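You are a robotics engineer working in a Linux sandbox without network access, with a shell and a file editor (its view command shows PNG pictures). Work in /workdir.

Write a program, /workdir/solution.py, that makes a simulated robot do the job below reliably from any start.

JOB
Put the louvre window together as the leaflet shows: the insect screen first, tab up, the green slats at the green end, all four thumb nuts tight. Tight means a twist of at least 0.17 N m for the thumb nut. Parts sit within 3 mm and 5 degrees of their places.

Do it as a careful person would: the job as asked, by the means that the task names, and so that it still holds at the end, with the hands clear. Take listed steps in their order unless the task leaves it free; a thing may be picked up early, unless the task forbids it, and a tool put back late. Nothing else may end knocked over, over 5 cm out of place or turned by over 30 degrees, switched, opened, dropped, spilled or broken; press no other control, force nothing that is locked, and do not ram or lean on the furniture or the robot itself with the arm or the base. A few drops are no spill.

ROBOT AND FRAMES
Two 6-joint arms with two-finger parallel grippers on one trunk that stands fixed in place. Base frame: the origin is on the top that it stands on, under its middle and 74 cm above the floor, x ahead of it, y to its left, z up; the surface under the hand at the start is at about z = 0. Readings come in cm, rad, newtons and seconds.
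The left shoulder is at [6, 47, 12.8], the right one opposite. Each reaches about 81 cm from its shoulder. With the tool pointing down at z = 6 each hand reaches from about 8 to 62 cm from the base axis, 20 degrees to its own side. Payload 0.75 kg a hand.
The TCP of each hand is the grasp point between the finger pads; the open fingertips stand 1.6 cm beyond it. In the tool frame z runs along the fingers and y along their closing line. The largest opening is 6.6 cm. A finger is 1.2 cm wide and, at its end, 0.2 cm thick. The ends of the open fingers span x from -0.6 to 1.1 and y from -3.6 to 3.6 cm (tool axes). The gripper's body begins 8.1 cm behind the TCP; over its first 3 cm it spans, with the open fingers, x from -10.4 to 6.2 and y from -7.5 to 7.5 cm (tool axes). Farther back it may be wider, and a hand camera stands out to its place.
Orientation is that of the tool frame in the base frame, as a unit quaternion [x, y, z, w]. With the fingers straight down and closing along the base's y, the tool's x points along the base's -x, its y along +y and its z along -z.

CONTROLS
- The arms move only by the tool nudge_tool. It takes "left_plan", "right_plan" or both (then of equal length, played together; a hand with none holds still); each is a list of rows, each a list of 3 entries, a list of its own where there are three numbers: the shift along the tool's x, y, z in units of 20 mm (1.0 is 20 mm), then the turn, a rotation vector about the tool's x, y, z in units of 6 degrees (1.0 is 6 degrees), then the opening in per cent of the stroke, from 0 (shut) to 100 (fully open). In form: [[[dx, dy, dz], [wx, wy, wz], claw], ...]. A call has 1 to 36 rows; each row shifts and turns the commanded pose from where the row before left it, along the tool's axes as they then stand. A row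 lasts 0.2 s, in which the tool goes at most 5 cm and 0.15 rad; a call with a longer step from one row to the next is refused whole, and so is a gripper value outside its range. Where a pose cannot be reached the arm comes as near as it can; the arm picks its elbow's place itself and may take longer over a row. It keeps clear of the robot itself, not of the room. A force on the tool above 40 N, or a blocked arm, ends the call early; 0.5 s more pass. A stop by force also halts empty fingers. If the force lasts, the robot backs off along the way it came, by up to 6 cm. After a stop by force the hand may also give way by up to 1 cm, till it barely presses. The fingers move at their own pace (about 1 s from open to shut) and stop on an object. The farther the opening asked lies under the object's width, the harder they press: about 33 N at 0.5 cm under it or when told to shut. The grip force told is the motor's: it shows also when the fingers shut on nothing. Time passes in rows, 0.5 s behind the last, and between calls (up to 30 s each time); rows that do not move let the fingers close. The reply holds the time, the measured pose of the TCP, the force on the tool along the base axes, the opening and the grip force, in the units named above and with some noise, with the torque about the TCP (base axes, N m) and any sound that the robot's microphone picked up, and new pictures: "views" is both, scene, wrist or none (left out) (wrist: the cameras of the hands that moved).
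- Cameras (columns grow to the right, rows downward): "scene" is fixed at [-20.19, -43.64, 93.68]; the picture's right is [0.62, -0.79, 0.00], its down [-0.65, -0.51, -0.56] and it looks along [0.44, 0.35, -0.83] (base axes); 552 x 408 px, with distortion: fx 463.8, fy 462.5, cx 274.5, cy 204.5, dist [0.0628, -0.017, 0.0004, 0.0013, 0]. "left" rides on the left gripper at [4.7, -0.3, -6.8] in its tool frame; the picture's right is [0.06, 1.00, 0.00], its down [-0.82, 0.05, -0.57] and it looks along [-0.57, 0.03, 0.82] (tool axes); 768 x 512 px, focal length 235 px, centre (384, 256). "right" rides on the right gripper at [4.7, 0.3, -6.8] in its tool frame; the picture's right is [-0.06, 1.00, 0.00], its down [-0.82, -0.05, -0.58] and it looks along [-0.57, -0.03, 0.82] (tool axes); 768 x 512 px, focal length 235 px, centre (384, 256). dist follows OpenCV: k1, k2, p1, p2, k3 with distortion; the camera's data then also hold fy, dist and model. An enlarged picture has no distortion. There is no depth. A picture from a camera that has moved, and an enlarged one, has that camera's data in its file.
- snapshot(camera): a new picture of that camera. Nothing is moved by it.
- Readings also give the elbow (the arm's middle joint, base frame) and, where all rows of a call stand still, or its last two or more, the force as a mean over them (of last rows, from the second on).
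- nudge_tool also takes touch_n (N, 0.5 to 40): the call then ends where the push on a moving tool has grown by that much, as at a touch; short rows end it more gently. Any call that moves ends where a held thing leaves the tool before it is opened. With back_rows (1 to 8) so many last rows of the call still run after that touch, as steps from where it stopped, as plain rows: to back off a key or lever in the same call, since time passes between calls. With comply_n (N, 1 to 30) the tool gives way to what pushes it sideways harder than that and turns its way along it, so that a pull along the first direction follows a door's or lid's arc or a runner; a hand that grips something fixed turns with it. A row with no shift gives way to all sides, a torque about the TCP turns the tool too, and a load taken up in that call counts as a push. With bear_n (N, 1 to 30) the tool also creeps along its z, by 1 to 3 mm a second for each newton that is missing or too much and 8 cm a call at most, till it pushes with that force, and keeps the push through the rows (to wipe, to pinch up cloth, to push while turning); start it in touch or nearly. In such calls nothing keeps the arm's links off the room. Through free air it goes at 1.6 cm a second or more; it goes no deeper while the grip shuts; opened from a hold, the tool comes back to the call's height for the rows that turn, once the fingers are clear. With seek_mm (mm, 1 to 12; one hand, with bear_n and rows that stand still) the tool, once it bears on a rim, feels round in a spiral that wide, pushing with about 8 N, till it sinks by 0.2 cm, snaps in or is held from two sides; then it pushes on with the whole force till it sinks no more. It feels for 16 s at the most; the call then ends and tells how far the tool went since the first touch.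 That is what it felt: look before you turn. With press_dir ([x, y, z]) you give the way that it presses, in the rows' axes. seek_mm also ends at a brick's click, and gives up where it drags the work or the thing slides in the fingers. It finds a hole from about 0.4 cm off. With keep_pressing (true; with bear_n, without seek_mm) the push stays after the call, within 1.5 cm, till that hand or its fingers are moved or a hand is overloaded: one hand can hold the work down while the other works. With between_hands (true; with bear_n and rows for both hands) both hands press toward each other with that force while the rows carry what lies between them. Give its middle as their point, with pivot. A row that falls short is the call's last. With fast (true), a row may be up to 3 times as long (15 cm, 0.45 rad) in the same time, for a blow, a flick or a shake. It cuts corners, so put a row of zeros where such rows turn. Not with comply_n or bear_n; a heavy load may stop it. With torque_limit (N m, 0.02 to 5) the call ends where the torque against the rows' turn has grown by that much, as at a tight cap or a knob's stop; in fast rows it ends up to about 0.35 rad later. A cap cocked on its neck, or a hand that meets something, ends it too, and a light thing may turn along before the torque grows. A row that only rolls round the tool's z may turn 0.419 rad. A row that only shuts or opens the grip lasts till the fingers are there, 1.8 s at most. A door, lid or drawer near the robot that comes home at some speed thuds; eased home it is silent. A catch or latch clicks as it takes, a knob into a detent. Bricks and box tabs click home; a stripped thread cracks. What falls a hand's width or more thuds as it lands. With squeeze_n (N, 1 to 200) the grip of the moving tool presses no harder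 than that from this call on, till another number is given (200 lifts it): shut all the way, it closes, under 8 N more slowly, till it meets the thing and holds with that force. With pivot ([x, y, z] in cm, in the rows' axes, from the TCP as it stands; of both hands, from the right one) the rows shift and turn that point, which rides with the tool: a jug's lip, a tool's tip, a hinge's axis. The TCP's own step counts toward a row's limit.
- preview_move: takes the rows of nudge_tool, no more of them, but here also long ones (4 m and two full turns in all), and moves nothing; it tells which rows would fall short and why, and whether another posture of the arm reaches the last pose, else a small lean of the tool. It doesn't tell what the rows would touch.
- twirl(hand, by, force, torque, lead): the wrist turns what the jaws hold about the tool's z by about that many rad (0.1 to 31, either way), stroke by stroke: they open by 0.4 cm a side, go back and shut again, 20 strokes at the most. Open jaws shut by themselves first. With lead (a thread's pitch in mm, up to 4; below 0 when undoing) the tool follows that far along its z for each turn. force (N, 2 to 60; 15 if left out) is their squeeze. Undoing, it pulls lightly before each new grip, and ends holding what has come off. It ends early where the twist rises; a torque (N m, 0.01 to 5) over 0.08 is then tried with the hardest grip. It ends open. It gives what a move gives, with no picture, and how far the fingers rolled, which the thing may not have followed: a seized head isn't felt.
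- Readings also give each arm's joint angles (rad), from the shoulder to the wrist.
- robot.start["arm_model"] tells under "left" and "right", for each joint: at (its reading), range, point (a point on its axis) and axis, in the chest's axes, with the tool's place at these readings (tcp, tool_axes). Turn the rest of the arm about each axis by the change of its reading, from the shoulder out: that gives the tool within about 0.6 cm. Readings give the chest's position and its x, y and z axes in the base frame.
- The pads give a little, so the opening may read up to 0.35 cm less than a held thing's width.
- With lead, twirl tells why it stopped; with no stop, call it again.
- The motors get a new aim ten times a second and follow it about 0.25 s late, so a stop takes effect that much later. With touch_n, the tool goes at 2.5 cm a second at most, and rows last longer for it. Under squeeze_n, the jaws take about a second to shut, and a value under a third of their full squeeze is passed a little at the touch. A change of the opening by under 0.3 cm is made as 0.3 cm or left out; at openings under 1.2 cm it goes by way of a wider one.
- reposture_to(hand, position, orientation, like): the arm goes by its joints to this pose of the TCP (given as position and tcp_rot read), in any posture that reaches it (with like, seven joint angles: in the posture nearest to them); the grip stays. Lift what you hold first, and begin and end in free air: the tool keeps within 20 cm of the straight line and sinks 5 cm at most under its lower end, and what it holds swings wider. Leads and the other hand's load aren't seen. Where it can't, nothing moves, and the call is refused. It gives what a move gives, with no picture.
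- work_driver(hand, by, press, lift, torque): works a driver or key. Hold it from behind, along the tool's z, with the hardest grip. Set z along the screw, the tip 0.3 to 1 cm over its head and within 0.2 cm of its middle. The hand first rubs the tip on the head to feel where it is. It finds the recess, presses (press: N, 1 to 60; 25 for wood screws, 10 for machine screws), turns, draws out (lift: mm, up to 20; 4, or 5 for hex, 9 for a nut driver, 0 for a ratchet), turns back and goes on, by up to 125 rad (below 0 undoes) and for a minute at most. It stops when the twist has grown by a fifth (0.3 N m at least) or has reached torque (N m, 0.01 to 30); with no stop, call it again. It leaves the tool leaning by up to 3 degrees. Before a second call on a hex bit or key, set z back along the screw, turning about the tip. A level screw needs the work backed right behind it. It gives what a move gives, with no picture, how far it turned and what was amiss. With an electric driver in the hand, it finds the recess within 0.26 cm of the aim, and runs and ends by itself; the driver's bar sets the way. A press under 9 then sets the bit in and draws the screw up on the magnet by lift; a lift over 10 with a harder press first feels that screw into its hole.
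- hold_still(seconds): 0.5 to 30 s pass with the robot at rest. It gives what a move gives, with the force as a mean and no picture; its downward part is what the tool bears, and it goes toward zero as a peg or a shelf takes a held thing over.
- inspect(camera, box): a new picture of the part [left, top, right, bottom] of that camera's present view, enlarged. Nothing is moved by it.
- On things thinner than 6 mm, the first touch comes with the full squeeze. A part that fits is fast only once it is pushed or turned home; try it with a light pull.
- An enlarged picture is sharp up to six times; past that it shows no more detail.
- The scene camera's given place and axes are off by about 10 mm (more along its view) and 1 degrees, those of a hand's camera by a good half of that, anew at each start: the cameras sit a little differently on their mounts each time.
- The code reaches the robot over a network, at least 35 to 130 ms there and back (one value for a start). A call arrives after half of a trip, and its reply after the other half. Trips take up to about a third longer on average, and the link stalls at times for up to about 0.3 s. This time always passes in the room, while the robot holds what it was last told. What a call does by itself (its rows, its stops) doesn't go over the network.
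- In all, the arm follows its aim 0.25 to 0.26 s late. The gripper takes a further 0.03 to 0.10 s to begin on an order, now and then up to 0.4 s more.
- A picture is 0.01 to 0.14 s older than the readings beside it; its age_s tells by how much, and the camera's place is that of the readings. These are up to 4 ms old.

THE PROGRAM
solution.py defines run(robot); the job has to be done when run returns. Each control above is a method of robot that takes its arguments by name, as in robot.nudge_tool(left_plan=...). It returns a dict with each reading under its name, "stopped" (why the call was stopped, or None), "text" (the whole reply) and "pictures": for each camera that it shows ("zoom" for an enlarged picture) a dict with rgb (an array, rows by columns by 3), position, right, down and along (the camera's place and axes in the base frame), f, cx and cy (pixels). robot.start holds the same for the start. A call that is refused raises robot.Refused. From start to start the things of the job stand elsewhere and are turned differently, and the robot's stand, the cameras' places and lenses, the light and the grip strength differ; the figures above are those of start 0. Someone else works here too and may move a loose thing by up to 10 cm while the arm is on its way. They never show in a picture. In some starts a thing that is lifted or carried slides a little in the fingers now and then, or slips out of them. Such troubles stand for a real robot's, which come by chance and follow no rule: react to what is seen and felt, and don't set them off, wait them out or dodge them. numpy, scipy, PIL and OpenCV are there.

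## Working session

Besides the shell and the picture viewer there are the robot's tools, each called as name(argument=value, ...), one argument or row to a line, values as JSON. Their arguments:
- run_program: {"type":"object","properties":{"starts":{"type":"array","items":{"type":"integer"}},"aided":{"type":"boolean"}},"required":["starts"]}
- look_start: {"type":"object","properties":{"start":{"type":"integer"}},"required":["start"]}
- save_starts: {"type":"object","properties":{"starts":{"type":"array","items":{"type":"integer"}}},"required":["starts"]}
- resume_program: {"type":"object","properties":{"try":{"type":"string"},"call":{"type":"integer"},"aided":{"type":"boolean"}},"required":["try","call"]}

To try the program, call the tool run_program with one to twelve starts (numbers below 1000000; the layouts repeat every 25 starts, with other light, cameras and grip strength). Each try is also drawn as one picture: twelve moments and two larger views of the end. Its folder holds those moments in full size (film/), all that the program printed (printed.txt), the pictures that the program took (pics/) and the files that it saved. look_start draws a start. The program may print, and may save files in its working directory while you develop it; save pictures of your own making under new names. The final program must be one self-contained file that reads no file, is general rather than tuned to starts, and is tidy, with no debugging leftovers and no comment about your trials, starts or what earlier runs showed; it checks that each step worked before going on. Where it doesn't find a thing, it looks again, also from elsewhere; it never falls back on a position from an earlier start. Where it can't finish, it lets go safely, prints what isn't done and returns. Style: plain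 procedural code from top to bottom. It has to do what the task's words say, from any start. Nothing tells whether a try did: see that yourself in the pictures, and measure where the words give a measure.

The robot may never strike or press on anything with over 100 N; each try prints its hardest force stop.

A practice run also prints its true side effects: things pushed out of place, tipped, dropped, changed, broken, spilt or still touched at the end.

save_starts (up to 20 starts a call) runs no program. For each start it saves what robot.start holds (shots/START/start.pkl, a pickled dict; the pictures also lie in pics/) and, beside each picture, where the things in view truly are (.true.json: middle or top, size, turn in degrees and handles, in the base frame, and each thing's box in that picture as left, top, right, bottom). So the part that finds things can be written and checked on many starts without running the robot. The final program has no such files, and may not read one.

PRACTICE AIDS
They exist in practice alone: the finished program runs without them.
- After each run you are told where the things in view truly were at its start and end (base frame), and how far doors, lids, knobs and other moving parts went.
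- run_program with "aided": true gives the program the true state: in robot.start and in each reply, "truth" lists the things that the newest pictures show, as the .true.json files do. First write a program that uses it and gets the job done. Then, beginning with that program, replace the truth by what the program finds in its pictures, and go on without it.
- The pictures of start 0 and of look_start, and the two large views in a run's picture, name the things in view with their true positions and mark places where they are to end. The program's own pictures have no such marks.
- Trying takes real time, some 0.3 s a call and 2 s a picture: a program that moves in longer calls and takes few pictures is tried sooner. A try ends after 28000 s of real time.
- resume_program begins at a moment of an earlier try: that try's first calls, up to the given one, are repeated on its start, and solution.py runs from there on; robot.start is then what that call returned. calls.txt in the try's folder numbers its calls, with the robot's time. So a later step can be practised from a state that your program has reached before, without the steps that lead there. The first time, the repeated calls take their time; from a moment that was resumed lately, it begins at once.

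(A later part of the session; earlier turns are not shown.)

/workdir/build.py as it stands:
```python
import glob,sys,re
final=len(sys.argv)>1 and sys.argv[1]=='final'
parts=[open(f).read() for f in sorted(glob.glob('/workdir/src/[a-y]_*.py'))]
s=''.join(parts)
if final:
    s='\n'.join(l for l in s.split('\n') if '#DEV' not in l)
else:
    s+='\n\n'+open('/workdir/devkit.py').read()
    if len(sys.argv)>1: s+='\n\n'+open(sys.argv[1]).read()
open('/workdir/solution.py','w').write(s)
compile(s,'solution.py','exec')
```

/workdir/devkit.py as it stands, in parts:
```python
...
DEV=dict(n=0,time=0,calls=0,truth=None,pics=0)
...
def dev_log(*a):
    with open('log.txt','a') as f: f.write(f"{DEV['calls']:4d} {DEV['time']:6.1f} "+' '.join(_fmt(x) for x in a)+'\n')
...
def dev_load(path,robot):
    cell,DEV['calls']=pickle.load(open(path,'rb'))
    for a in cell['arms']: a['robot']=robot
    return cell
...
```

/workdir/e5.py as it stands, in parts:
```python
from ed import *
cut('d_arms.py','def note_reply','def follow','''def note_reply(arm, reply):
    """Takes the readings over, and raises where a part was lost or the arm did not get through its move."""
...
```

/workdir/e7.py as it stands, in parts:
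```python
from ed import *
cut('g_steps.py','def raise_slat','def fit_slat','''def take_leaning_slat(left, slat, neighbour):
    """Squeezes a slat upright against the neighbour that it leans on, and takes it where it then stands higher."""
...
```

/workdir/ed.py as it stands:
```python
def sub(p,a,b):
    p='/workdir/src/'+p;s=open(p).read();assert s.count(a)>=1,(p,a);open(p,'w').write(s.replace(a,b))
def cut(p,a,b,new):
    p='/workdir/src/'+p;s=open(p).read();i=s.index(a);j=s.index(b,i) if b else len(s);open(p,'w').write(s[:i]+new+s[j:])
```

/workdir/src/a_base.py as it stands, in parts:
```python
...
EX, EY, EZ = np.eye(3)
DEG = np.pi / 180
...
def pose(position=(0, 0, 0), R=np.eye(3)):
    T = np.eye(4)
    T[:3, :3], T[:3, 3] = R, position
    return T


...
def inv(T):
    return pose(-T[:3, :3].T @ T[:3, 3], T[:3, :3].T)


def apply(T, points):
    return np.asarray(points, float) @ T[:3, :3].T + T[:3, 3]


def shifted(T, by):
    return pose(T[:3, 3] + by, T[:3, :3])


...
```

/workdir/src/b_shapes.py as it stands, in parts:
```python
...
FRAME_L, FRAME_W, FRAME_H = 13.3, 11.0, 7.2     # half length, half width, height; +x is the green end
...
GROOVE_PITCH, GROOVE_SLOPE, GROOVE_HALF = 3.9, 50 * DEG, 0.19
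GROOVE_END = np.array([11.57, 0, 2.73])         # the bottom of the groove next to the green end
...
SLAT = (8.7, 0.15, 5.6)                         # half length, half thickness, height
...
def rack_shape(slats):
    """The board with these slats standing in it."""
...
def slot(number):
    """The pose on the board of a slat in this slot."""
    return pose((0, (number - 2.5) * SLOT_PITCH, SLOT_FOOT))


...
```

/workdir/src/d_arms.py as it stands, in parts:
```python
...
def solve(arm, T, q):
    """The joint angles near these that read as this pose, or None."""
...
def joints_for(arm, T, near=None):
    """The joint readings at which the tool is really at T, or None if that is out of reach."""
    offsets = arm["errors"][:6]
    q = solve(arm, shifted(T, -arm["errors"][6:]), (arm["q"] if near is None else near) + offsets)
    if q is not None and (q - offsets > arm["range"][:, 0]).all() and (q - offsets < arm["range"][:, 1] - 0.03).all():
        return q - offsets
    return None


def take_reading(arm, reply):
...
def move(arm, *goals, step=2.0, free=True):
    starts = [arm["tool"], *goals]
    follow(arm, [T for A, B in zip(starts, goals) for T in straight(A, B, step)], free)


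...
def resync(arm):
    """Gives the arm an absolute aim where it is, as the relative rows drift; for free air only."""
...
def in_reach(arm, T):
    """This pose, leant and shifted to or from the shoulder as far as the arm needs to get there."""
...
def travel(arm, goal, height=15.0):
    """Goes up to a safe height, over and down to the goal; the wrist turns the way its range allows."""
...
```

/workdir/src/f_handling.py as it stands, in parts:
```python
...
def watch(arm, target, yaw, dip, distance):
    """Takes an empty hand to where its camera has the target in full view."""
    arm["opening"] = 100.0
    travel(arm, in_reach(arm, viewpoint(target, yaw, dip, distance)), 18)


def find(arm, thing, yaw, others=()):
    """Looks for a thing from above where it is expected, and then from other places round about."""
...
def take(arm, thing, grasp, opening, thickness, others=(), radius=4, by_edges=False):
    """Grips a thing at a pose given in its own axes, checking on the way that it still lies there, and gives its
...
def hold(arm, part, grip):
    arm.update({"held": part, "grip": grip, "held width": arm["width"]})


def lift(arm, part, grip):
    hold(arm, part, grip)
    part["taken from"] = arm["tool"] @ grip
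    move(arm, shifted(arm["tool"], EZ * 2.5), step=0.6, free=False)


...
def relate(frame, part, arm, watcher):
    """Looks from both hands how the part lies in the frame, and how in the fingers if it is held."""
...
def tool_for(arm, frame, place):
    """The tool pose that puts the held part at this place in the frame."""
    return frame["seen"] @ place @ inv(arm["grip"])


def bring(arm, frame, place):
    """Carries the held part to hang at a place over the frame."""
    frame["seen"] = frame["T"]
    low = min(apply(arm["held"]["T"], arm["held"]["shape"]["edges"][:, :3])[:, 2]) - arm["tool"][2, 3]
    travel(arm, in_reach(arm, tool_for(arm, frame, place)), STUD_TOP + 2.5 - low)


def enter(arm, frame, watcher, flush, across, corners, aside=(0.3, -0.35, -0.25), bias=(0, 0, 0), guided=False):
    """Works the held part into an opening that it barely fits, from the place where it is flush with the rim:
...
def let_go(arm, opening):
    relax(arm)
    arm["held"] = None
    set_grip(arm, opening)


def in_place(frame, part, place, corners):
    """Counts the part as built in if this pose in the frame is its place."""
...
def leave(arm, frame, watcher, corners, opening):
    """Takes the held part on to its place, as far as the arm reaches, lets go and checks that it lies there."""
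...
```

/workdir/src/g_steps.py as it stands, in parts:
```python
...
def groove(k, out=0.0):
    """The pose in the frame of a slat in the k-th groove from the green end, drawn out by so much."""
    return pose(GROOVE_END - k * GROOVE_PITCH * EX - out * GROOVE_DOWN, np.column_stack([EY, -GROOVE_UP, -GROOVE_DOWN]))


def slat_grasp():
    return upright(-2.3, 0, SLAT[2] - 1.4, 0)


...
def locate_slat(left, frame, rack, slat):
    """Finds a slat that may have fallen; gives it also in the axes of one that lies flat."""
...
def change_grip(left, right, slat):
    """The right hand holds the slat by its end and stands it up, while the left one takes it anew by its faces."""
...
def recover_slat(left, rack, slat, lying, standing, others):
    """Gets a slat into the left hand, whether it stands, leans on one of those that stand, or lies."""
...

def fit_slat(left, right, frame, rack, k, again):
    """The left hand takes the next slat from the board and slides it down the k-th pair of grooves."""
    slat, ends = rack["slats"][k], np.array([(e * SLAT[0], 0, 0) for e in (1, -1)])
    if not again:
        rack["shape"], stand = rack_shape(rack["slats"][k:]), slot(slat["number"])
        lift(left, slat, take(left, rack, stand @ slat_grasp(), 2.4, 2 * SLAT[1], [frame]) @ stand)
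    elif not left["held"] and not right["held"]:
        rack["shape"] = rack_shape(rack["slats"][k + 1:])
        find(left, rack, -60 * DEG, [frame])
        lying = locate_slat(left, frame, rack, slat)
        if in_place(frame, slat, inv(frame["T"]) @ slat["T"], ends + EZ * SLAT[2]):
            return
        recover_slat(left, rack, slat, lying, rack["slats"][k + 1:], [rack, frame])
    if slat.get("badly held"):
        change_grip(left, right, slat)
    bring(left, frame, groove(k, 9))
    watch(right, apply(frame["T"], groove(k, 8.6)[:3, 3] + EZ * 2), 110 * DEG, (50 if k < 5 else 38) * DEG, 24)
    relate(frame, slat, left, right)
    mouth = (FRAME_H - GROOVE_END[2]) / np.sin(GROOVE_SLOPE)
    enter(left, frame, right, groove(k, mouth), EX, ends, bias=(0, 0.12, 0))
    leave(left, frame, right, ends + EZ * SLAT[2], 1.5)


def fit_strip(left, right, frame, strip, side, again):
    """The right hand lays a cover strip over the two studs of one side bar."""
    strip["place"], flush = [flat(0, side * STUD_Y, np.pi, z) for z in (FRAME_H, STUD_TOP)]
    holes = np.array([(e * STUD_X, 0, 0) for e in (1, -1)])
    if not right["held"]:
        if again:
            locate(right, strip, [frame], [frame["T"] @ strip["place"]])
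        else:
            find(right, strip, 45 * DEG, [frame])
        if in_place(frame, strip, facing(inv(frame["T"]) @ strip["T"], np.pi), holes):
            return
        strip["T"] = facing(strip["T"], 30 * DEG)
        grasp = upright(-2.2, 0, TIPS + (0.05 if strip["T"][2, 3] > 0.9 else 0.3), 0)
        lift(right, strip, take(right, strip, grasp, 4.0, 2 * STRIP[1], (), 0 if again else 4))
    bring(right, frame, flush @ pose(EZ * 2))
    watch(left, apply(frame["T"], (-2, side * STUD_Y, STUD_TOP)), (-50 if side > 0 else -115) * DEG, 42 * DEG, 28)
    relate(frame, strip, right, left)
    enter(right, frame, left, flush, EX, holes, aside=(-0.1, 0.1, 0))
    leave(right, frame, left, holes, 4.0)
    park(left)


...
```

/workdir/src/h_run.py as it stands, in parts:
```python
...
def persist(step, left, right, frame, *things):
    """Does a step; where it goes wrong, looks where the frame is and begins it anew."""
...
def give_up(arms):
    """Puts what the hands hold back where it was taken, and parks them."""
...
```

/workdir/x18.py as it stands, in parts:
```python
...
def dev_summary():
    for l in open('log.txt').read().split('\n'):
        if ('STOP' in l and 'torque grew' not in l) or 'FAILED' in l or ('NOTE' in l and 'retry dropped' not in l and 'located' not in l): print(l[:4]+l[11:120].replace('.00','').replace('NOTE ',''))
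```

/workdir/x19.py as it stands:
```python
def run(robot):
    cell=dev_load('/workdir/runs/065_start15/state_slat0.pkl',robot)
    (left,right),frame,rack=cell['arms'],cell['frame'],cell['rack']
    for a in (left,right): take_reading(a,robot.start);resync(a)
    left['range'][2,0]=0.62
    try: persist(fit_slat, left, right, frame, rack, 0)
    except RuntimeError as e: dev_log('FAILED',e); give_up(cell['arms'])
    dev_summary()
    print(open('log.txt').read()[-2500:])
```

View /workdir/runs/066_start15/o/0144_8loc.jpg

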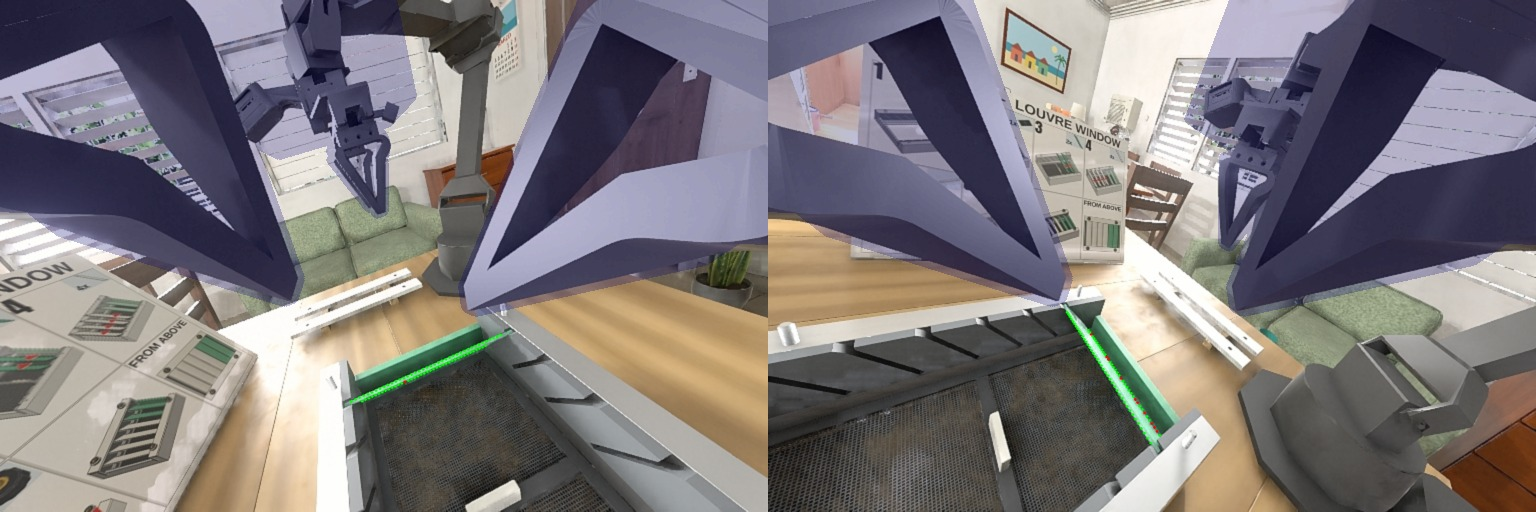

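```bash
cd /workdir && cat src/c_vision.py; sed -n '/^def slat_shape/,/^def rack_shape/p' src/b_shapes.py; cat rp.py
```

```text
# ---------------------------------------------------------------- pictures

def project(view, points):
    """Pixel places and depths of points of the base frame."""
    local = apply(inv(view["T"]), points)
    depth = np.maximum(local[..., 2], 1e-3)
    return local[..., :2] / depth[..., None] * view["f"] + view["centre"], local[..., 2]


def finger_pieces(tool, width):
    return [apply(tool, (np.array(piece) + EY * width / 2) * (1, side, 1))
            for piece in FINGER_PIECES for side in (1, -1)]


def cover(view, pieces, margin):
    """Mask of the pixels that these convex pieces hide."""
    mask = np.zeros(view["image"].shape[:2], np.uint8)
    for piece in pieces:
        pixels, depth = project(view, piece)
        if (depth > 0.5).sum() > 2:
            hull = cv2.convexHull(np.clip(pixels[depth > 0.5], -9000, 9000).astype(np.int32))
            cv2.fillConvexPoly(mask, hull, 1)
            cv2.polylines(mask, [hull], True, 1, 2 * margin + 1)
    return mask.astype(bool)


def tint(view, points):
    """The colour that these points have in the picture, relative to their brightness."""
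    columns, rows = np.clip(project(view, points)[0], 0, np.array(view["mask"].shape[::-1]) - 1).astype(int).T
    colours = view["image"][rows, columns][~view["mask"][rows, columns]]
    if len(colours) < 7:
        return np.full(3, np.nan)
    return np.median(colours / (colours.mean(1, keepdims=True) + 10), axis=0)


def solids(things):
    """The boxes of these things and of the parts built into them, each set with the way into its own axes."""
    parts = [(thing["T"] @ part["place"], part) for thing in things for part in thing.get("parts", ())]
    return [(inv(T), thing["shape"]["boxes"]) for T, thing in [(thing["T"], thing) for thing in things] + parts]


def inside(point, things):
    """Whether a point lies within the outer bounds of one of these things."""
    return any(((apply(into, point) > boxes.min((0, 1))) & (apply(into, point) < boxes.max((0, 1)))).all()
               for into, boxes in solids(things))


def first_hit(eye, rays, things):
    """How many of their own lengths these rays go before they meet a box of one of these things."""
    out = np.full(len(rays), np.inf)
    for into, boxes in solids(things):
        start, ray = apply(into, eye), rays @ into[:3, :3].T
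        ray = np.where(np.abs(ray) < 1e-9, 1e-9, ray)
        for low, high in boxes:
            a, b = (low + 0.04 - start) / ray, (high - 0.04 - start) / ray
            enter, leave = np.minimum(a, b).max(1), np.maximum(a, b).min(1)
            out = np.where((enter < leave) & (leave > 0), np.minimum(out, enter), out)
    return out


def visible_edges(view, thing, things):
    """Place, pixel, pixel normal (toward the high side) and colour mix of each edge sample in sight."""
    rows, R, eye = thing["shape"]["edges"], thing["T"][:3, :3], view["T"][:3, 3]
    places = apply(thing["T"], rows[:, :3])
    sight = unit(eye - places)
    front = [np.sum(rows[:, k:k + 3] @ R.T * sight, 1) > 0 for k in (6, 9)]
    pixels, depth = project(view, places)
    height, width = view["mask"].shape
    keep = np.where(rows[:, 16] > 0, front[0] ^ front[1], front[0] | front[1]) & (depth > 1)
    keep &= (pixels > 3).all(1) & (pixels < (width - 4, height - 4)).all(1)
    keep &= np.linalg.norm(np.cross(rows[:, 3:6] @ R.T, sight), axis=1) > 0.2
    keep[keep] = ~view["mask"][pixels[keep, 1].astype(int), pixels[keep, 0].astype(int)]
    keep[keep] = first_hit(eye, places[keep] - eye, things) >= 1
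    rows, places, pixels = rows[keep], places[keep], pixels[keep]
    along = unit(project(view, places + 0.01 * rows[:, 3:6] @ R.T)[0] - pixels)
    normals = along[:, ::-1] * (1, -1)
    inward = project(view, places + 0.01 * rows[:, 12:15] @ R.T)[0] - pixels
    normals *= np.where(np.sum(inward * normals, 1) < 0, -1, 1)[:, None]
    return places, pixels, normals, rows[:, 15].astype(int)


def step_size(change):
    """How large a change of colour is; a change of hue counts for more than one of brightness."""
    return 0.58 * np.linalg.norm(2.2 * change - 1.2 * change.mean(-1, keepdims=True), axis=-1)


def edge_candidates(view, pixels, normals, mixes, reach):
    """Offsets (pixels) and strengths (0 to 1) of the best colour steps across each sample."""
    steps = np.arange(-reach - 2, reach + 3)
    line_up = pixels[:, None] + steps[:, None] * normals[:, None]
    profile = 0
    for aside in (-1.5, 0, 1.5):
        grid = (line_up + aside * (normals[:, None, ::-1] * (1, -1))).astype(np.float32)
        profile = profile + cv2.remap(view["image"], grid, None, cv2.INTER_CUBIC, borderMode=cv2.BORDER_REPLICATE) / 3
    blocked = cv2.remap(view["mask"].view(np.uint8), line_up.astype(np.float32), None, cv2.INTER_NEAREST, borderValue=1)
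    slope = profile[:, 2:] - profile[:, :-2]
    step = np.where(mixes[:, None] == ANY, step_size(slope), np.einsum("nkc,nc->nk", slope, MIXES[mixes]))
    before, here, after = step[:, :-2], step[:, 1:-1], step[:, 2:]
    contrast = np.maximum(here, 0) / (profile[:, 2:-2].mean(2) + 30)
    strength = np.where((here >= before) & (here > after) & (blocked[:, 2:-2] == 0),
                        contrast ** 2 / (contrast ** 2 + 0.1 ** 2), 0)
    offset = steps[2:-2] + 0.5 * (after - before) / np.maximum(2 * here - before - after, 1e-6)
    best = np.argsort(-strength, axis=1)[:, :2 + reach // 5]
    return np.clip(np.take_along_axis(offset, best, 1), -99, 99), np.take_along_axis(strength, best, 1)


def freedom(movers, about, shift, tilt):
    """Lets the movers go together, by about so much along and round the axes of the pose `about`."""
    spread = np.concatenate([np.broadcast_to(shift, 3), np.broadcast_to(tilt, 3)])
    basis = np.kron(np.eye(2), about[:3, :3]) * spread
    return {"movers": movers, "origin": about[:3, 3].copy(), "basis": basis[:, spread > 0]}


def linearise(views, sought, things, freedoms, reach):
    """For all samples: how each freedom moves them across their edge, their candidates, and whose they are."""
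    blocks = []
    for v, view in enumerate(views):
        axes, eye = view["T"][:3, :3], view["T"][:3, 3]
        for t, thing in enumerate(sought):
            places, pixels, normals, mixes = visible_edges(view, thing, things)
            if not len(places):
                continue
            depth = (places - eye) @ axes[:, 2]
            tip = -np.sum(normals * (pixels - view["centre"]), 1)
            pull = np.column_stack([normals * view["f"], tip]) @ axes.T / depth[:, None]
            columns = []
            for free in freedoms:
                sign = sum((mover is thing) - (mover is view) for mover in free["movers"])
                columns.append(sign * np.hstack([pull, np.cross(places - free["origin"], pull)]) @ free["basis"])
            offsets, strengths = edge_candidates(view, pixels, normals, mixes, reach)
            blocks.append((np.hstack(columns), offsets, strengths, np.full(len(places), t), np.full(len(places), v)))
    return [np.concatenate(part) for part in zip(*blocks)]


def climb(rates, offsets, strengths, guesses, done, widths):
    """Moves each guess uphill while the catch round the edges narrows; gives guesses, scores and matches."""
    for width in widths:
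        for _ in range(3):
            miss = offsets - (guesses @ rates.T)[:, :, None]
            match = strengths * np.exp(-0.5 * (miss / width) ** 2)
            weight = match / np.maximum(match.sum(2, keepdims=True), 1.0) / max(width, 1.2) ** 2
            normal = (rates.T * weight.sum(2)[:, None]) @ rates + np.eye(len(done))
            force = (weight * miss).sum(2) @ rates - guesses - done
            guesses = guesses + np.linalg.solve(normal, force[..., None])[..., 0]
    match = match.max(2)
    return guesses, match.sum(1) - 2 * ((guesses + done) ** 2).sum(1), match


def fit(views, sought, freedoms, others=(), reach=12):
    """Moves cameras and things within their freedoms till the edges of the sought things lie on those in the
    pictures. Gives, for each sought thing, the share of its edge samples that match and their number."""
    things = list(sought) + list(others)
    done = np.zeros(sum(free["basis"].shape[1] for free in freedoms))
    rounds = [(reach, 24), (max(reach // 2, 4), 12), (4, 1), (3, 1)]
    for span, tries in rounds if reach > 4 else rounds[2:]:
        samples = linearise(views, sought, things, freedoms, span)
        if not samples:
            return [(0.0, 0)] * len(sought)
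        rates, offsets, strengths, owner, _ = samples
        guesses = np.zeros((tries, len(done)))
        if tries > 1:
            cloud = np.random.default_rng(span).normal(size=(600, len(done)))
            cloud *= min(1.0, 0.4 * span / (np.sqrt(np.mean((cloud @ rates.T) ** 2)) + 1e-9))
            few = slice(None, None, max(1, len(rates) // 250))
            miss = offsets[few] - (cloud @ rates[few].T)[:, :, None]
            worth = (strengths[few] * np.exp(-0.5 * (miss / (span / 6)) ** 2)).max(2).sum(1)
            guesses[1:] = cloud[np.argsort(-worth)[:tries - 1]]
        widths = np.geomspace(span / 4, 1.0, 4) if tries > 1 else (1.0, 0.7)
        guesses, scores, match = climb(rates, offsets, strengths, guesses, done, widths)
        step, match = guesses[scores.argmax()], match[scores.argmax()]
        done += step
        for free in freedoms:
            twist, step = free["basis"] @ step[:free["basis"].shape[1]], step[free["basis"].shape[1]:]
            R = turn(twist[3:])
            motion = pose(free["origin"] + twist[:3] - R @ free["origin"], R)
            for mover in free["movers"]:
                mover["T"] = motion @ mover["T"]
    return [(match[owner == t].sum() / max((owner == t).sum(), 1), int((owner == t).sum())) for t in range(len(sought))]


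def step_across(slopes, angle, mix, signed=True):
    """The strength (0 to 1) of a colour step across each pixel in this direction, from its slopes along x and y."""
    c, s = np.cos(angle), np.sin(angle)
    along, aside = c * slopes[0] + s * slopes[1], c * slopes[1] - s * slopes[0]
    along, aside = [step_size(slope) if mix == ANY else slope @ MIXES[mix] for slope in (along, aside)]
    step = np.maximum((along if signed else np.abs(along)) - 1.5 * np.abs(aside), 0).astype(np.float32) ** 2
    return step / (step + 0.15 ** 2)


def search(view, thing, radius, yaws, count):
    """Likely poses of a level thing round its last place, from its top edges in the picture redrawn as a plan."""
    cell, centre, z = 0.25, thing["T"][:2, 3], thing["T"][2, 3]
    rows, slack = thing["shape"].get("plan", thing["shape"]["edges"]), 2 if thing["kind"] in ("frame", "screen") else 1
    rows = rows[np.abs(rows[:, 5]) < 0.1]
    top, band = {"screen": (SCREEN_H, 0.02), "frame": (FRAME_H + 0.2, 0.7)}.get(thing["kind"], (rows[:, 2].max(), 0.02))
    rows = rows[np.abs(rows[:, 2] - top) < band]
    rows = rows[::max(1, len(rows) // 70)]
    rim, size = int(np.linalg.norm(rows[:, :2], axis=1).max() / cell) + 2, 2 * int(radius / cell) + 1
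    axis = (np.arange(size + 2 * rim) - rim - size // 2) * cell
    ground = np.stack(np.broadcast_arrays(centre[0] + axis, centre[1] + axis[:, None], z + top), 2)
    pixels, depth = project(view, ground)
    pixels = np.clip(pixels, -9, 9000).astype(np.float32)
    plan = cv2.remap(cv2.GaussianBlur(view["image"], (0, 0), 1.0), pixels, None, cv2.INTER_LINEAR)
    unseen = cv2.remap(view["mask"].view(np.uint8), pixels, None, cv2.INTER_NEAREST, borderValue=1) | (depth < 1)
    unseen = cv2.dilate(unseen, np.ones((3, 3))) > 0
    level = cv2.blur(plan.mean(2), (3, 3))[..., None] + 30
    slopes = [cv2.Sobel(plan, -1, *order) / 4 / level for order in ((1, 0), (0, 1))]
    steps, found = {}, []
    for yaw in yaws:
        R = turn(EZ * yaw)
        across = np.cross(EZ, rows[:, 3:6])
        across = across * np.sign(np.sum(across * rows[:, 12:15], 1))[:, None] @ R.T
        ways = np.rint(np.arctan2(across[:, 1], across[:, 0]) / np.pi * 8).astype(int) % 16
        score = 0
        for (x, y, _), way, mix in zip(np.rint(rows[:, :3] @ R.T / cell).astype(int) + rim, ways, rows[:, 15]):
            if (way, mix) not in steps:
                step = np.where(unseen, np.float32(0), step_across(slopes, way * np.pi / 8, int(mix)))
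                step = cv2.dilate(step, np.ones((2 * slack + 1, 2 * slack + 1)))
                steps[way, mix] = np.where(unseen, np.float32(0.3), step)
            score = score + steps[way, mix][y:y + size, x:x + size]
        score = cv2.GaussianBlur(score / len(rows), (0, 0), slack)
        peaks = np.argwhere((score == cv2.dilate(score, np.ones((7, 7)))) & (score > 0.36))
        found += [(score[y, x], flat(centre[0] + axis[x + rim], centre[1] + axis[y + rim], yaw, z)) for y, x in peaks]
    best = []
    for _, T in sorted(found, key=lambda item: -item[0])[:600]:
        if len(best) < count and all(np.abs(apply(T, rows[::9, :3]) - apply(other, rows[::9, :3])).max() > 1.5
                                     and (thing["kind"] != "nut" or gap(T, other)[0] > 1.5) for other in best):
            best.append(T)
    return best


def strange_edges(view, others, mix):
    """At half size: the depth of the known things and the table, and for eight directions the colour steps that
    their edges do not explain."""
    image, eye = cv2.pyrDown(view["image"]), view["T"][:3, 3]
    pixels = 2 * np.indices(image.shape[1::-1]).T.reshape(-1, 2)
    rays = np.column_stack([(pixels - view["centre"]) / view["f"], np.ones(len(pixels))]) @ view["T"][:3, :3].T
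    nearness = np.maximum(1 / first_hit(eye, rays, others), -rays[:, 2] / eye[2]).reshape(image.shape[:2])
    known = cv2.dilate((np.abs(cv2.Laplacian(nearness, -1)) > 1e-6).view(np.uint8), np.ones((3, 3)))
    for other in others:
        for pixel in visible_edges(view, other, others)[1]:
            cv2.circle(known, np.rint(pixel / 2).astype(int), 3, 1, -1)
    masked = np.pad(view["mask"][2:-2:2, 2:-2:2], 1, constant_values=True)
    slopes = [cv2.Sobel(image, -1, *order) / 4 / (image.mean(2, keepdims=True) + 30) for order in ((1, 0), (0, 1))]
    steps = []
    for way in np.arange(8) * np.pi / 8:
        step = step_across(slopes, way, mix, False)
        steps.append(np.where(masked, 0.3, step * np.where(known, 0.5, 1)).astype(np.float32))
    return 1 / np.maximum(nearness, 1e-3), steps


def search_fallen(views, thing, others, centre, count):
    """Likely poses of a plate that lies, leans or stands anywhere round a place: a swarm of poses is bred toward
    those whose outline runs along unexplained edges."""
    rng, (half_x, half_y, top) = np.random.default_rng(0), thing["shape"]["boxes"][0, 1]
    outline = np.vstack(painted(oblong(half_x, half_y), top, ANY, step=(half_x + half_y) / 9)).astype(np.float32)
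    maps, size = [strange_edges(view, others, int(thing["shape"]["edges"][0, 15])) for view in views], 60000
    leans = rng.uniform(-1.7, 1.7, size) * rng.integers(0, 2, size)
    spins = Rotation.from_euler("xyz", np.column_stack([leans, rng.normal(0, 0.15, size), rng.uniform(0, np.pi, size)]))
    places = (centre + rng.normal(0, 7, (size, 3))) * (1, 1, 0) + np.outer(rng.uniform(0, 3, size) ** 2, EZ)
    for blur, kept in ((4, 3000), (3, 1500), (3, 800), (2, 500), (2, 300), (1, 200), (1, 100), (1, 100)):
        R = spins.as_matrix().astype(np.float32)
        points = (R @ outline[:, :3].T).swapaxes(1, 2)
        places[:, 2] = np.maximum(places[:, 2], -points[..., 2].min(1))
        points, ways, score = points + places[:, None].astype(np.float32), (R @ outline[:, 3:6].T).swapaxes(1, 2), 0
        for view, (depths, steps) in zip(views, maps):
            spread = np.ones((2 * blur - 1, 2 * blur - 1))
            steps = np.array([cv2.GaussianBlur(cv2.dilate(step, spread), (0, 0), blur / 2) for step in steps])
            pixels, depth = project(view, points)
            run = project(view, points + 0.1 * ways)[0] - pixels
            way = np.rint(np.arctan2(run[..., 0], -run[..., 1]) * 8 / np.pi).astype(int) % 8
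            x, y = np.clip(np.rint(pixels / 2), 0, np.array(depths.shape[::-1]) - 1).astype(int).transpose(2, 0, 1)
            worth = np.where(depth > depths[y, x] + 1, 0, steps[way, y, x] - 0.3)
            breadth = np.abs(np.sum(unit(places - view["T"][:3, 3]) * R[:, :, 2], 1))
            length = np.clip(np.linalg.norm(run, axis=2) * depth * 10 / view["f"], 0, 1)
            score = score + (worth * length).sum(1) * np.minimum(0.5 + 1.5 * breadth, 1)
        order = np.argsort(-score)
        cells = np.rint(np.column_stack([places / 2, np.abs(R[:, :, 2]) * 2, np.abs(R[:, :2, 0]) * 3]))[order]
        _, first = np.unique(cells, axis=0, return_index=True)
        parents = order[np.sort(first)[:kept]]
        best = [pose(places[k], spins[k].as_matrix()) for k in parents[:count]]
        brood = np.tile(parents, 12000 // len(parents))
        change = rng.normal(0, blur, (len(brood), 6)) * (np.arange(len(brood)) >= len(parents))[:, None]
        change *= rng.uniform(0, 1, change.shape) < 0.5
        places = places[brood] + spins[brood].apply(change[:, :3] * (0.5, 0.25, 0.25))
        spins = spins[brood] * Rotation.from_rotvec(change[:, 3:] * (0.4 / half_y, 0.2 / half_x, 0.2 / half_x))
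    return best
def slat_shape(mix):
    x, y, z = SLAT
    return shape(prism(oblong(x, y), 0, z, mix, 0.4), [[(-x, -y, 0), SLAT]])


def rack_shape(slats):
import sys,re
run,a,b=sys.argv[1],int(sys.argv[2]),int(sys.argv[3])
for l in open(f'/workdir/runs/{run}/replies.txt'):
    m=re.match(r'--- (\d+) (\w+)',l)
    if not m or not a<=int(m[1])<=b: continue
    g=lambda k:(re.search(k+r': ([^|]*)',l) or [0,''])[1].strip()
    ex=[p.strip() for p in l.split('|') if not re.match(r'\s*(---.*time|left_|right_|left joints|right joints)',p)]
    print(m[1],m[2][0],g('time'),g('_position'),'F',g('_ft_force'),'T',g('_torque'),'w',g('_width'),g('angles'),' '.join(ex)[:200])
```

```bash
cd /workdir && grep -H "NOTE lost" runs/*/log.txt | sed 's/runs.//; s/.log.txt://' | awk '{$2="";print}' | cut -c1-110; grep -H "is not where it should be\|does not go" runs/05[5-9]*/log.txt runs/06*/log.txt | cut -c1-130
```

```text
034_start4  230.9 NOTE lost slat [24.05 22.73 15.64] from [24.03 22.60 5.89]
034_start4  616.2 NOTE lost strip [31.86 -46.27 12.33] from [31.99 -46.28 2.89]
038_start7  949.0 NOTE lost nut [24.19 0.73 18.66] from [34.44 3.67 7.92]
047_start8  643.3 NOTE lost slat [13.53 22.23 4.42] from [16.43 22.18 2.43]
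048_start29  1238.3 NOTE lost nut [12.92 14.59 13.67] from [10.84 29.19 -0.01]
049_start10  136.3 NOTE lost screen [36.10 -30.45 4.96] from [36.00 -30.49 -0.15]
054_start12  283.2 NOTE lost slat [24.19 24.44 14.94] from [24.49 21.77 0.45]
056_start60  320.4 NOTE lost slat [21.71 18.01 15.35] from [21.65 15.91 0.48]
059_start78  574.3 NOTE lost strip [29.10 -51.65 5.43] from [31.17 -51.96 1.20]
060_start81  977.0 NOTE lost nut [17.26 9.20 12.73] from [24.49 40.50 -0.04]
061_start124  135.9 NOTE lost screen [31.68 -32.29 5.04] from [31.64 -32.44 0.04]
062_start155  314.4 NOTE lost slat [18.26 22.14 14.48] from [18.27 19.88 0.46]
065_start44  1273.2 NOTE lost nut [25.88 16.96 13.60] from [48.54 42.48 0.05]
065_start48  461.5 NOTE lost slat [24.72 23.86 14.73] from [24.42 21.67 0.47]
runs/056_start66/log.txt: 693 1420.7 NOTE retry the nut is not where it should be
runs/056_start66/log.txt: 727 1482.3 NOTE retry the nut is not where it should be
runs/061_start102/log.txt: 137  295.2 NOTE retry the slat is not where it should be
runs/061_start114/log.txt: 103  219.6 NOTE retry the screen does not go into the frame
runs/061_start114/log.txt: 154  321.2 NOTE retry the screen does not go into the frame
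runs/061_start114/log.txt: 205  421.0 NOTE retry the screen does not go into the frame
runs/061_start114/log.txt: 256  521.7 NOTE retry the screen does not go into the frame
runs/061_start114/log.txt: 307  619.0 NOTE retry the screen does not go into the frame
runs/061_start114/log.txt: 359  721.3 NOTE retry the screen does not go into the frame
runs/061_start114/log.txt: 359  721.3 FAILED the screen does not go into the frame
runs/066_start15/log.txt: 123  273.8 NOTE retry the slat is not where it should be
```

```bash
cd /workdir && cat > e8.py <<'EOF'
from ed import *
cut('g_steps.py','def fit_slat(','def fit_strip(','''def watch_groove(right, frame, k):
    watch(right, apply(frame["T"], groove(k, 8.6)[:3, 3] + EZ * 2), 110 * DEG, (50 if k < 5 else 38) * DEG, 24)


def finish_slat(left, right, frame, slat, k, corners):
    """Checks from both sides that a slat which stands in its grooves has slid home, and else pushes it there."""
    frame["seen"], slat["T"] = frame["T"], frame["T"] @ slat["place"]
    watch_groove(right, frame, k)
    if not in_place(frame, slat, relate(frame, slat, left, right), corners):
        hold(left, slat, take(left, slat, slat_grasp(), 2.4, 2 * SLAT[1], [frame], 0))
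        leave(left, frame, right, corners, 1.5)


def fit_slat(left, right, frame, rack, k, again):
    """The left hand takes the next slat from the board and slides it down the k-th pair of grooves."""
    slat, ends = rack["slats"][k], np.array([(e * SLAT[0], 0, 0) for e in (1, -1)])
    if not again:
        rack["shape"], stand = rack_shape(rack["slats"][k:]), slot(slat["number"])
        lift(left, slat, take(left, rack, stand @ slat_grasp(), 2.4, 2 * SLAT[1], [frame]) @ stand)
    elif not left["held"] and not right["held"]:
        rack["shape"] = rack_shape(rack["slats"][k + 1:])
        find(left, rack, -60 * DEG, [frame])
        lying = locate_slat(left, frame, rack, slat)
        offset = inv(frame["T"] @ slat["place"]) @ slat["T"]
        if abs(offset[1, 1]) > 0.97 and (np.abs(offset[:3, 3]) < (4, 0.7, 4)).all():
            finish_slat(left, right, frame, slat, k, ends + EZ * SLAT[2])
            return
        recover_slat(left, rack, slat, lying, rack["slats"][k + 1:], [rack, frame])
    if slat.get("badly held"):
        change_grip(left, right, slat)
    bring(left, frame, groove(k, 9))
    watch_groove(right, frame, k)
    relate(frame, slat, left, right)
    mouth = (FRAME_H - GROOVE_END[2]) / np.sin(GROOVE_SLOPE)
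    enter(left, frame, right, groove(k, mouth), EX, ends, bias=(0, 0.12, 0))
    leave(left, frame, right, ends + EZ * SLAT[2], 1.5)


''')
EOF
python3 e8.py && sed -i 's/    try: persist(fit_slat, left, right, frame, rack, 0)/    try:\n        for k in range(6): persist(fit_slat, left, right, frame, rack, k); left["range"][2,0]=0.62+0.3*k+0.36/; s/    print(open.*/    print(*[l[:150] for l in open("log.txt") if "reached" in l or "left slat" in l])/' x19.py && cat x19.py && python3 build.py x19.py
```

```text
def run(robot):
    cell=dev_load('/workdir/runs/065_start15/state_slat0.pkl',robot)
    (left,right),frame,rack=cell['arms'],cell['frame'],cell['rack']
    for a in (left,right): take_reading(a,robot.start);resync(a)
    left['range'][2,0]=0.62
    try:
        for k in range(6): persist(fit_slat, left, right, frame, rack, k); left["range"][2,0]=0.62+0.3*k+0.36
    except RuntimeError as e: dev_log('FAILED',e); give_up(cell['arms'])
    dev_summary()
    print(*[l[:150] for l in open("log.txt") if "reached" in l or "left slat" in l])
```

resume_program(
  try="065_start15",
  call=96,
)

```text
start 15: the program crashed; ended at 279 s after 32 calls; force stops 0; side effects: none; picture: runs/067_start15/film.png
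truly, at the start (base frame, cm): louvre frame middle [32.4, -13.3, 4.4], turned -89.0 degrees; insect screen middle [35.4, -34.2, 1.0], turned -88.0 degrees; white slat middle [22.2, 11.1, 3.3], turned -87.0 degrees; white slat middle [30.6, 11.5, 3.3], turned -87.0 degrees; white slat middle [34.8, 11.8, 3.3], turned -87.0 degrees; white slat middle [43.2, 12.2, 3.3], turned -87.0 degrees; green slat middle [26.4, 11.3, 3.3], turned -87.0 degrees; green slat middle [39.0, 12.0, 3.3], turned -87.0 degrees; cover strip middle [31.3, -47.3, 1.6], turned -89.0 degrees; cover strip middle [31.4, -53.5, 1.6], turned -89.0 degrees; thumb nut middle [12.2, 28.2, 0.8], turned 116.0 degrees; thumb nut middle [21.8, 29.6, 0.8], turned -43.0 degrees; thumb nut middle [31.7, 27.7, 0.8], turned -63.0 degrees; slat board middle [32.7, 11.7, 0.9], turned -87.0 degrees; leaflet middle [63.3, -26.2, 13.3], turned -97.0 degrees; corroded impeller middle [26.0, 38.0, 1.2], turned -70.0 degrees
truly, at the end (base frame, cm): louvre frame middle [24.8, -14.7, 4.4], turned -179.0 degrees; insect screen middle [24.9, -14.8, 1.5], turned -179.0 degrees; white slat middle [22.2, 11.1, 3.3], turned -87.0 degrees; white slat middle [30.6, 11.5, 3.3], turned -87.0 degrees; white slat middle [34.8, 11.8, 3.3], turned -87.0 degrees; white slat middle [43.2, 12.2, 3.3], turned -87.0 degrees; green slat middle [24.8, -24.4, 4.8], turned 1.0 degrees; green slat middle [39.0, 12.0, 3.3], turned -87.0 degrees; cover strip middle [31.3, -47.3, 1.6], turned -89.0 degrees; cover strip middle [31.4, -53.5, 1.6], turned -89.0 degrees; thumb nut middle [12.2, 28.2, 0.8], turned 116.0 degrees; thumb nut middle [21.8, 29.6, 0.8], turned -43.0 degrees; thumb nut middle [31.7, 27.7, 0.8], turned -63.0 degrees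; thumb nut middle [57.0, 28.8, 0.8], turned -72.0 degrees; strip rest middle [31.3, -50.4, 0.6], turned -89.0 degrees; slat board middle [32.7, 11.7, 0.9], turned -87.0 degrees
Traceback (most recent call last):
  File "solution.py", line 1905, in run
    for k in range(6): persist(fit_slat, left, right, frame, rack, k); left["range"][2,0]=0.62+0.3*k+0.36
                       ~~~~~~~^^^^^^^^^^^^^^^^^^^^^^^^^^^^^^^^^^^^^^^
  File "solution.py", line 1780, in persist
    raise last
  File "solution.py", line 1772, in persist
    stand_clear((left, right))
    ~~~~~~~~~~~^^^^^^^^^^^^^^^
  File "solution.py", line 1763, in stand_clear
    back_off(arm, 7)
    ~~~~~~~~^^^^^^^^
  File "solution.py", line 1142, in back_off
    move(arm, in_reach(arm, arm["tool"] @ pose(-EZ * distance)), step=1, free=False)
    ~~~~^^^^^^^^^^^^^^^^^^^^^^^^^^^^^^^^^^^^^^^^^^^^^^^^^^^^^^^^^^^^^^^^^^^^^^^^^^^^
  File "solution.py", line 712, in move
    follow(arm, [T for A, B in zip(starts, goals) for T in straight(A, B, step)], free)
    ~~~~~~^^^^^^^^^^^^^^^^^^^^^^^^^^^^^^^^^^^^^^^^^^^^^^^^^^^^^^^^^^^^^^^^^^^^^^^^^^^^^
  File "solution.py", line 687, in follow
    raise RuntimeError(f"the {arm['name']} hand cannot reach {goal[:3, 3].round(1)}")
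RuntimeError: the left hand cannot reach [ 22.5 -17.2  13.7]

During handling of the above exception, another exception occurred:

Traceback (most recent call last):
  File "solution.py", line 1906, in run
    except RuntimeError as e: dev_log('FAILED',e); give_up(cell['arms'])
                                                   ~~~~~~~^^^^^^^^^^^^^^
  File "solution.py", line 1785, in give_up
    stand_clear(arms)
    ~~~~~~~~~~~^^^^^^
  File "solution.py", line 1763, in stand_clear
    back_off(arm, 7)
    ~~~~~~~~^^^^^^^^
  File "solution.py", line 1142, in back_off
    move(arm, in_reach(arm, arm["tool"] @ pose(-EZ * distance)), step=1, free=False)
    ~~~~^^^^^^^^^^^^^^^^^^^^^^^^^^^^^^^^^^^^^^^^^^^^^^^^^^^^^^^^^^^^^^^^^^^^^^^^^^^^
  File "solution.py", line 712, in move
    follow(arm, [T for A, B in zip(starts, goals) for T in straight(A, B, step)], free)
    ~~~~~~^^^^^^^^^^^^^^^^^^^^^^^^^^^^^^^^^^^^^^^^^^^^^^^^^^^^^^^^^^^^^^^^^^^^^^^^^^^^^
  File "solution.py", line 687, in follow
    raise RuntimeError(f"the {arm['name']} hand cannot reach {goal[:3, 3].round(1)}")
RuntimeError: the left hand cannot reach [ 22.5 -17.2  13.7]
```

```bash
cd /workdir && cat > e8.py <<'EOF'
from ed import *
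sub('d_arms.py','''    offsets = arm["errors"][:6]
    q = solve(arm, shifted(T, -arm["errors"][6:]), (arm["q"] if near is None else near) + offsets)
    if q is not None and (q - offsets > arm["range"][:, 0]).all() and (q - offsets < arm["range"][:, 1] - 0.03).all():
        return q - offsets
    return None
''','''    offsets = arm["errors"][:6]
    low, high = np.minimum(arm["range"][:, 0], arm["q"] - 0.01), np.maximum(arm["range"][:, 1] - 0.03, arm["q"] + 0.01)
    q = solve(arm, shifted(T, -arm["errors"][6:]), (arm["q"] if near is None else near) + offsets)
    return q - offsets if q is not None and (q - offsets > low).all() and (q - offsets < high).all() else None
''')
EOF
python3 e8.py; cat runs/067_start15/log.txt | cut -c1-200 | tail -14 | head -9
cat > x19.py <<'EOF'
_leave=leave
def leave(arm,frame,watcher,corners,opening):
    k=len(frame['parts'])-1
    if DEV.get('done')==k or k==5: return _leave(arm,frame,watcher,corners,opening)
    DEV['done']=k
    if k%2: move(arm, tool_for(arm, frame, arm['held']["place"] @ pose(EZ * 2.0)), step=0.7, free=False)
    let_go(arm,1.5)
    raise RuntimeError('test drop in groove')
def run(robot):
    cell=dev_load('/workdir/runs/065_start15/state_slat0.pkl',robot)
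    (left,right),frame,rack=cell['arms'],cell['frame'],cell['rack']
    for a in (left,right): take_reading(a,robot.start);resync(a)
    try:
        for k in range(6): persist(fit_slat, left, right, frame, rack, k)
    except RuntimeError as e: dev_log('FAILED',e); give_up(cell['arms'])
    dev_summary()
    print(*[l[:150] for l in open("log.txt") if "reached" in l or "left slat" in l])
EOF
python3 build.py x19.py
```

```text
 114  260.4   settle [0.03 0.18 0.08] [1.27 -0.17 3.38 -4.74 -0.61 7.67]
 117  264.9 relate slat ((0.64 509) (0.74 151)) off place [-0.10 0.09 4.87] [0.44 0.18 0.02] grip [-2.34 0.01 4.11] [-0.32 -0.13 0.12] frame [24.94 -14.76 -0.09] [-0.42 -0.47 -89.23]
 117  264.9 entered slat [0.99 0.94] (-1.40 8.30 -1.70)
 118  266.7 reached [-0.09 0.11 3.29]
 122  271.7 relate slat ((0.65 709) (0.22 192)) off place [0.02 -0.08 3.24] [0.17 -0.63 -0.05] grip [-2.52 -0.01 10.43] [0.16 0.70 0.04] frame [24.96 -14.70 -0.06] [-0.33 -0.38 -89.24]
 122  271.7 relate slat ((0.64 771) (0.73 160)) off place [-0.10 0.26 -0.10] [1.83 0.09 0.15] grip [-2.40 0.32 13.77] [-1.48 -0.02 -0.17] frame [24.96 -14.70 -0.06] [-0.35 -0.40 -89.24]
 122  271.7 left slat [0.09 0.11 0.12]
 122  271.7 NOTE retry the left hand has no way to [39.  14.2  9.7]
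 123  273.6 NOTE retry the left hand cannot reach [ 22.4 -17.3  13.5]
```

resume_program(
  try="065_start15",
  call=96,
)

```text
start 15: the program ran to its end; ended at 740 s after 248 calls; force stops 0; side effects: none; picture: runs/068_start15/film.png
truly, at the start (base frame, cm): louvre frame middle [32.4, -13.3, 4.4], turned -89.0 degrees; insect screen middle [35.4, -34.2, 1.0], turned -88.0 degrees; white slat middle [22.2, 11.1, 3.3], turned -87.0 degrees; white slat middle [30.6, 11.5, 3.3], turned -87.0 degrees; white slat middle [34.8, 11.8, 3.3], turned -87.0 degrees; white slat middle [43.2, 12.2, 3.3], turned -87.0 degrees; green slat middle [26.4, 11.3, 3.3], turned -87.0 degrees; green slat middle [39.0, 12.0, 3.3], turned -87.0 degrees; cover strip middle [31.3, -47.3, 1.6], turned -89.0 degrees; cover strip middle [31.4, -53.5, 1.6], turned -89.0 degrees; thumb nut middle [12.2, 28.2, 0.8], turned 116.0 degrees; thumb nut middle [21.8, 29.6, 0.8], turned -43.0 degrees; thumb nut middle [31.7, 27.7, 0.8], turned -63.0 degrees; slat board middle [32.7, 11.7, 0.9], turned -87.0 degrees; leaflet middle [63.3, -26.2, 13.3], turned -97.0 degrees; corroded impeller middle [26.0, 38.0, 1.2], turned -70.0 degrees
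truly, at the end (base frame, cm): louvre frame middle [24.8, -14.7, 4.4], turned -179.0 degrees; insect screen middle [24.9, -14.8, 1.5], turned -179.0 degrees; white slat middle [24.8, -16.6, 4.8], turned 1.0 degrees; white slat middle [24.7, -12.7, 4.8], turned 1.0 degrees; white slat middle [24.7, -8.8, 4.8], turned 1.0 degrees; white slat middle [24.6, -4.9, 4.8], turned 1.0 degrees; green slat middle [24.8, -24.4, 4.8], turned 1.0 degrees; green slat middle [24.9, -20.5, 4.8], turned 1.0 degrees; cover strip middle [31.3, -47.3, 1.6], turned -89.0 degrees; cover strip middle [31.4, -53.5, 1.6], turned -89.0 degrees; thumb nut middle [12.2, 28.2, 0.8], turned 116.0 degrees; thumb nut middle [21.8, 29.6, 0.8], turned -43.0 degrees; thumb nut middle [31.7, 27.7, 0.8], turned -63.0 degrees; thumb nut middle [57.0, 28.8, 0.8], turned -72.0 degrees; slat board middle [32.7, 11.7, 0.9], turned -87.0 degrees; leaflet middle [63.3, -26.2, 13.3], turned -97.0 degrees
twists [] entered 6 gripped 6 started 0 |  120  269.9 NOTE retry test drop in groove ;  141  315.2 NOTE located slat (0.83 173) [26.02 -24.63 4.46] [49.09 -1.35 3.92] ;  167  372.3 NOTE retry test drop in groove ;  188  417.4 NOTE located slat (0.88 157) [25.72 -20.60 4.50] [-0.02 75.56 -162.12] ;  211  465.5 NOTE retry test drop in groove ;  232  508.9 NOTE located slat (0.95 171) [25.75 -16.84 4.26] [49.62 -0.60 2.26] ;  255  556.7 NOTE retry test drop in groove ;  276  600.2 NOTE located slat (0.92 168) [24.22 -12.67 4.70] [1.20 75.03 -161.47] ;  277  609.9 NOTE resync refused right [27.78 -17.16 24.89] [0.78 -0.08 1.64 0.31 1.44 -1.19] ;  298  645.7 NOTE retry test drop in groove ;  319  688.0 NOTE located slat (0.96 171) [24.04 -8.76 4.70] [49.83 -1.15 2.77]
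 144  326.2 left slat [0.03 0.11 0.06]
  191  428.3 left slat [0.03 0.10 0.05]
  235  520.0 left slat [0.00 0.05 0.03]
  279  610.8 left slat [0.05 0.05 0.03]
  322  699.2 left slat [0.10 0.10 0.04]
  340  734.9 reached [-0.04 0.01 -0.01]
  344  739.8 left slat [0.09 0.06 0.04]
```

```bash
cd /workdir && cat > e8.py <<'EOF'
from ed import *
sub('g_steps.py','''    frame["seen"], slat["T"] = frame["T"], frame["T"] @ slat["place"]
    watch_groove(right, frame, k)
''','''    frame["seen"], slat["T"], left["opening"] = frame["T"], frame["T"] @ slat["place"], 25.0
    travel(left, in_reach(left, frame["T"] @ groove(k, 9) @ slat_grasp()))
    watch_groove(right, frame, k)
''')
EOF
python3 e8.py; python3 build.py
```

```text
(no output)
```

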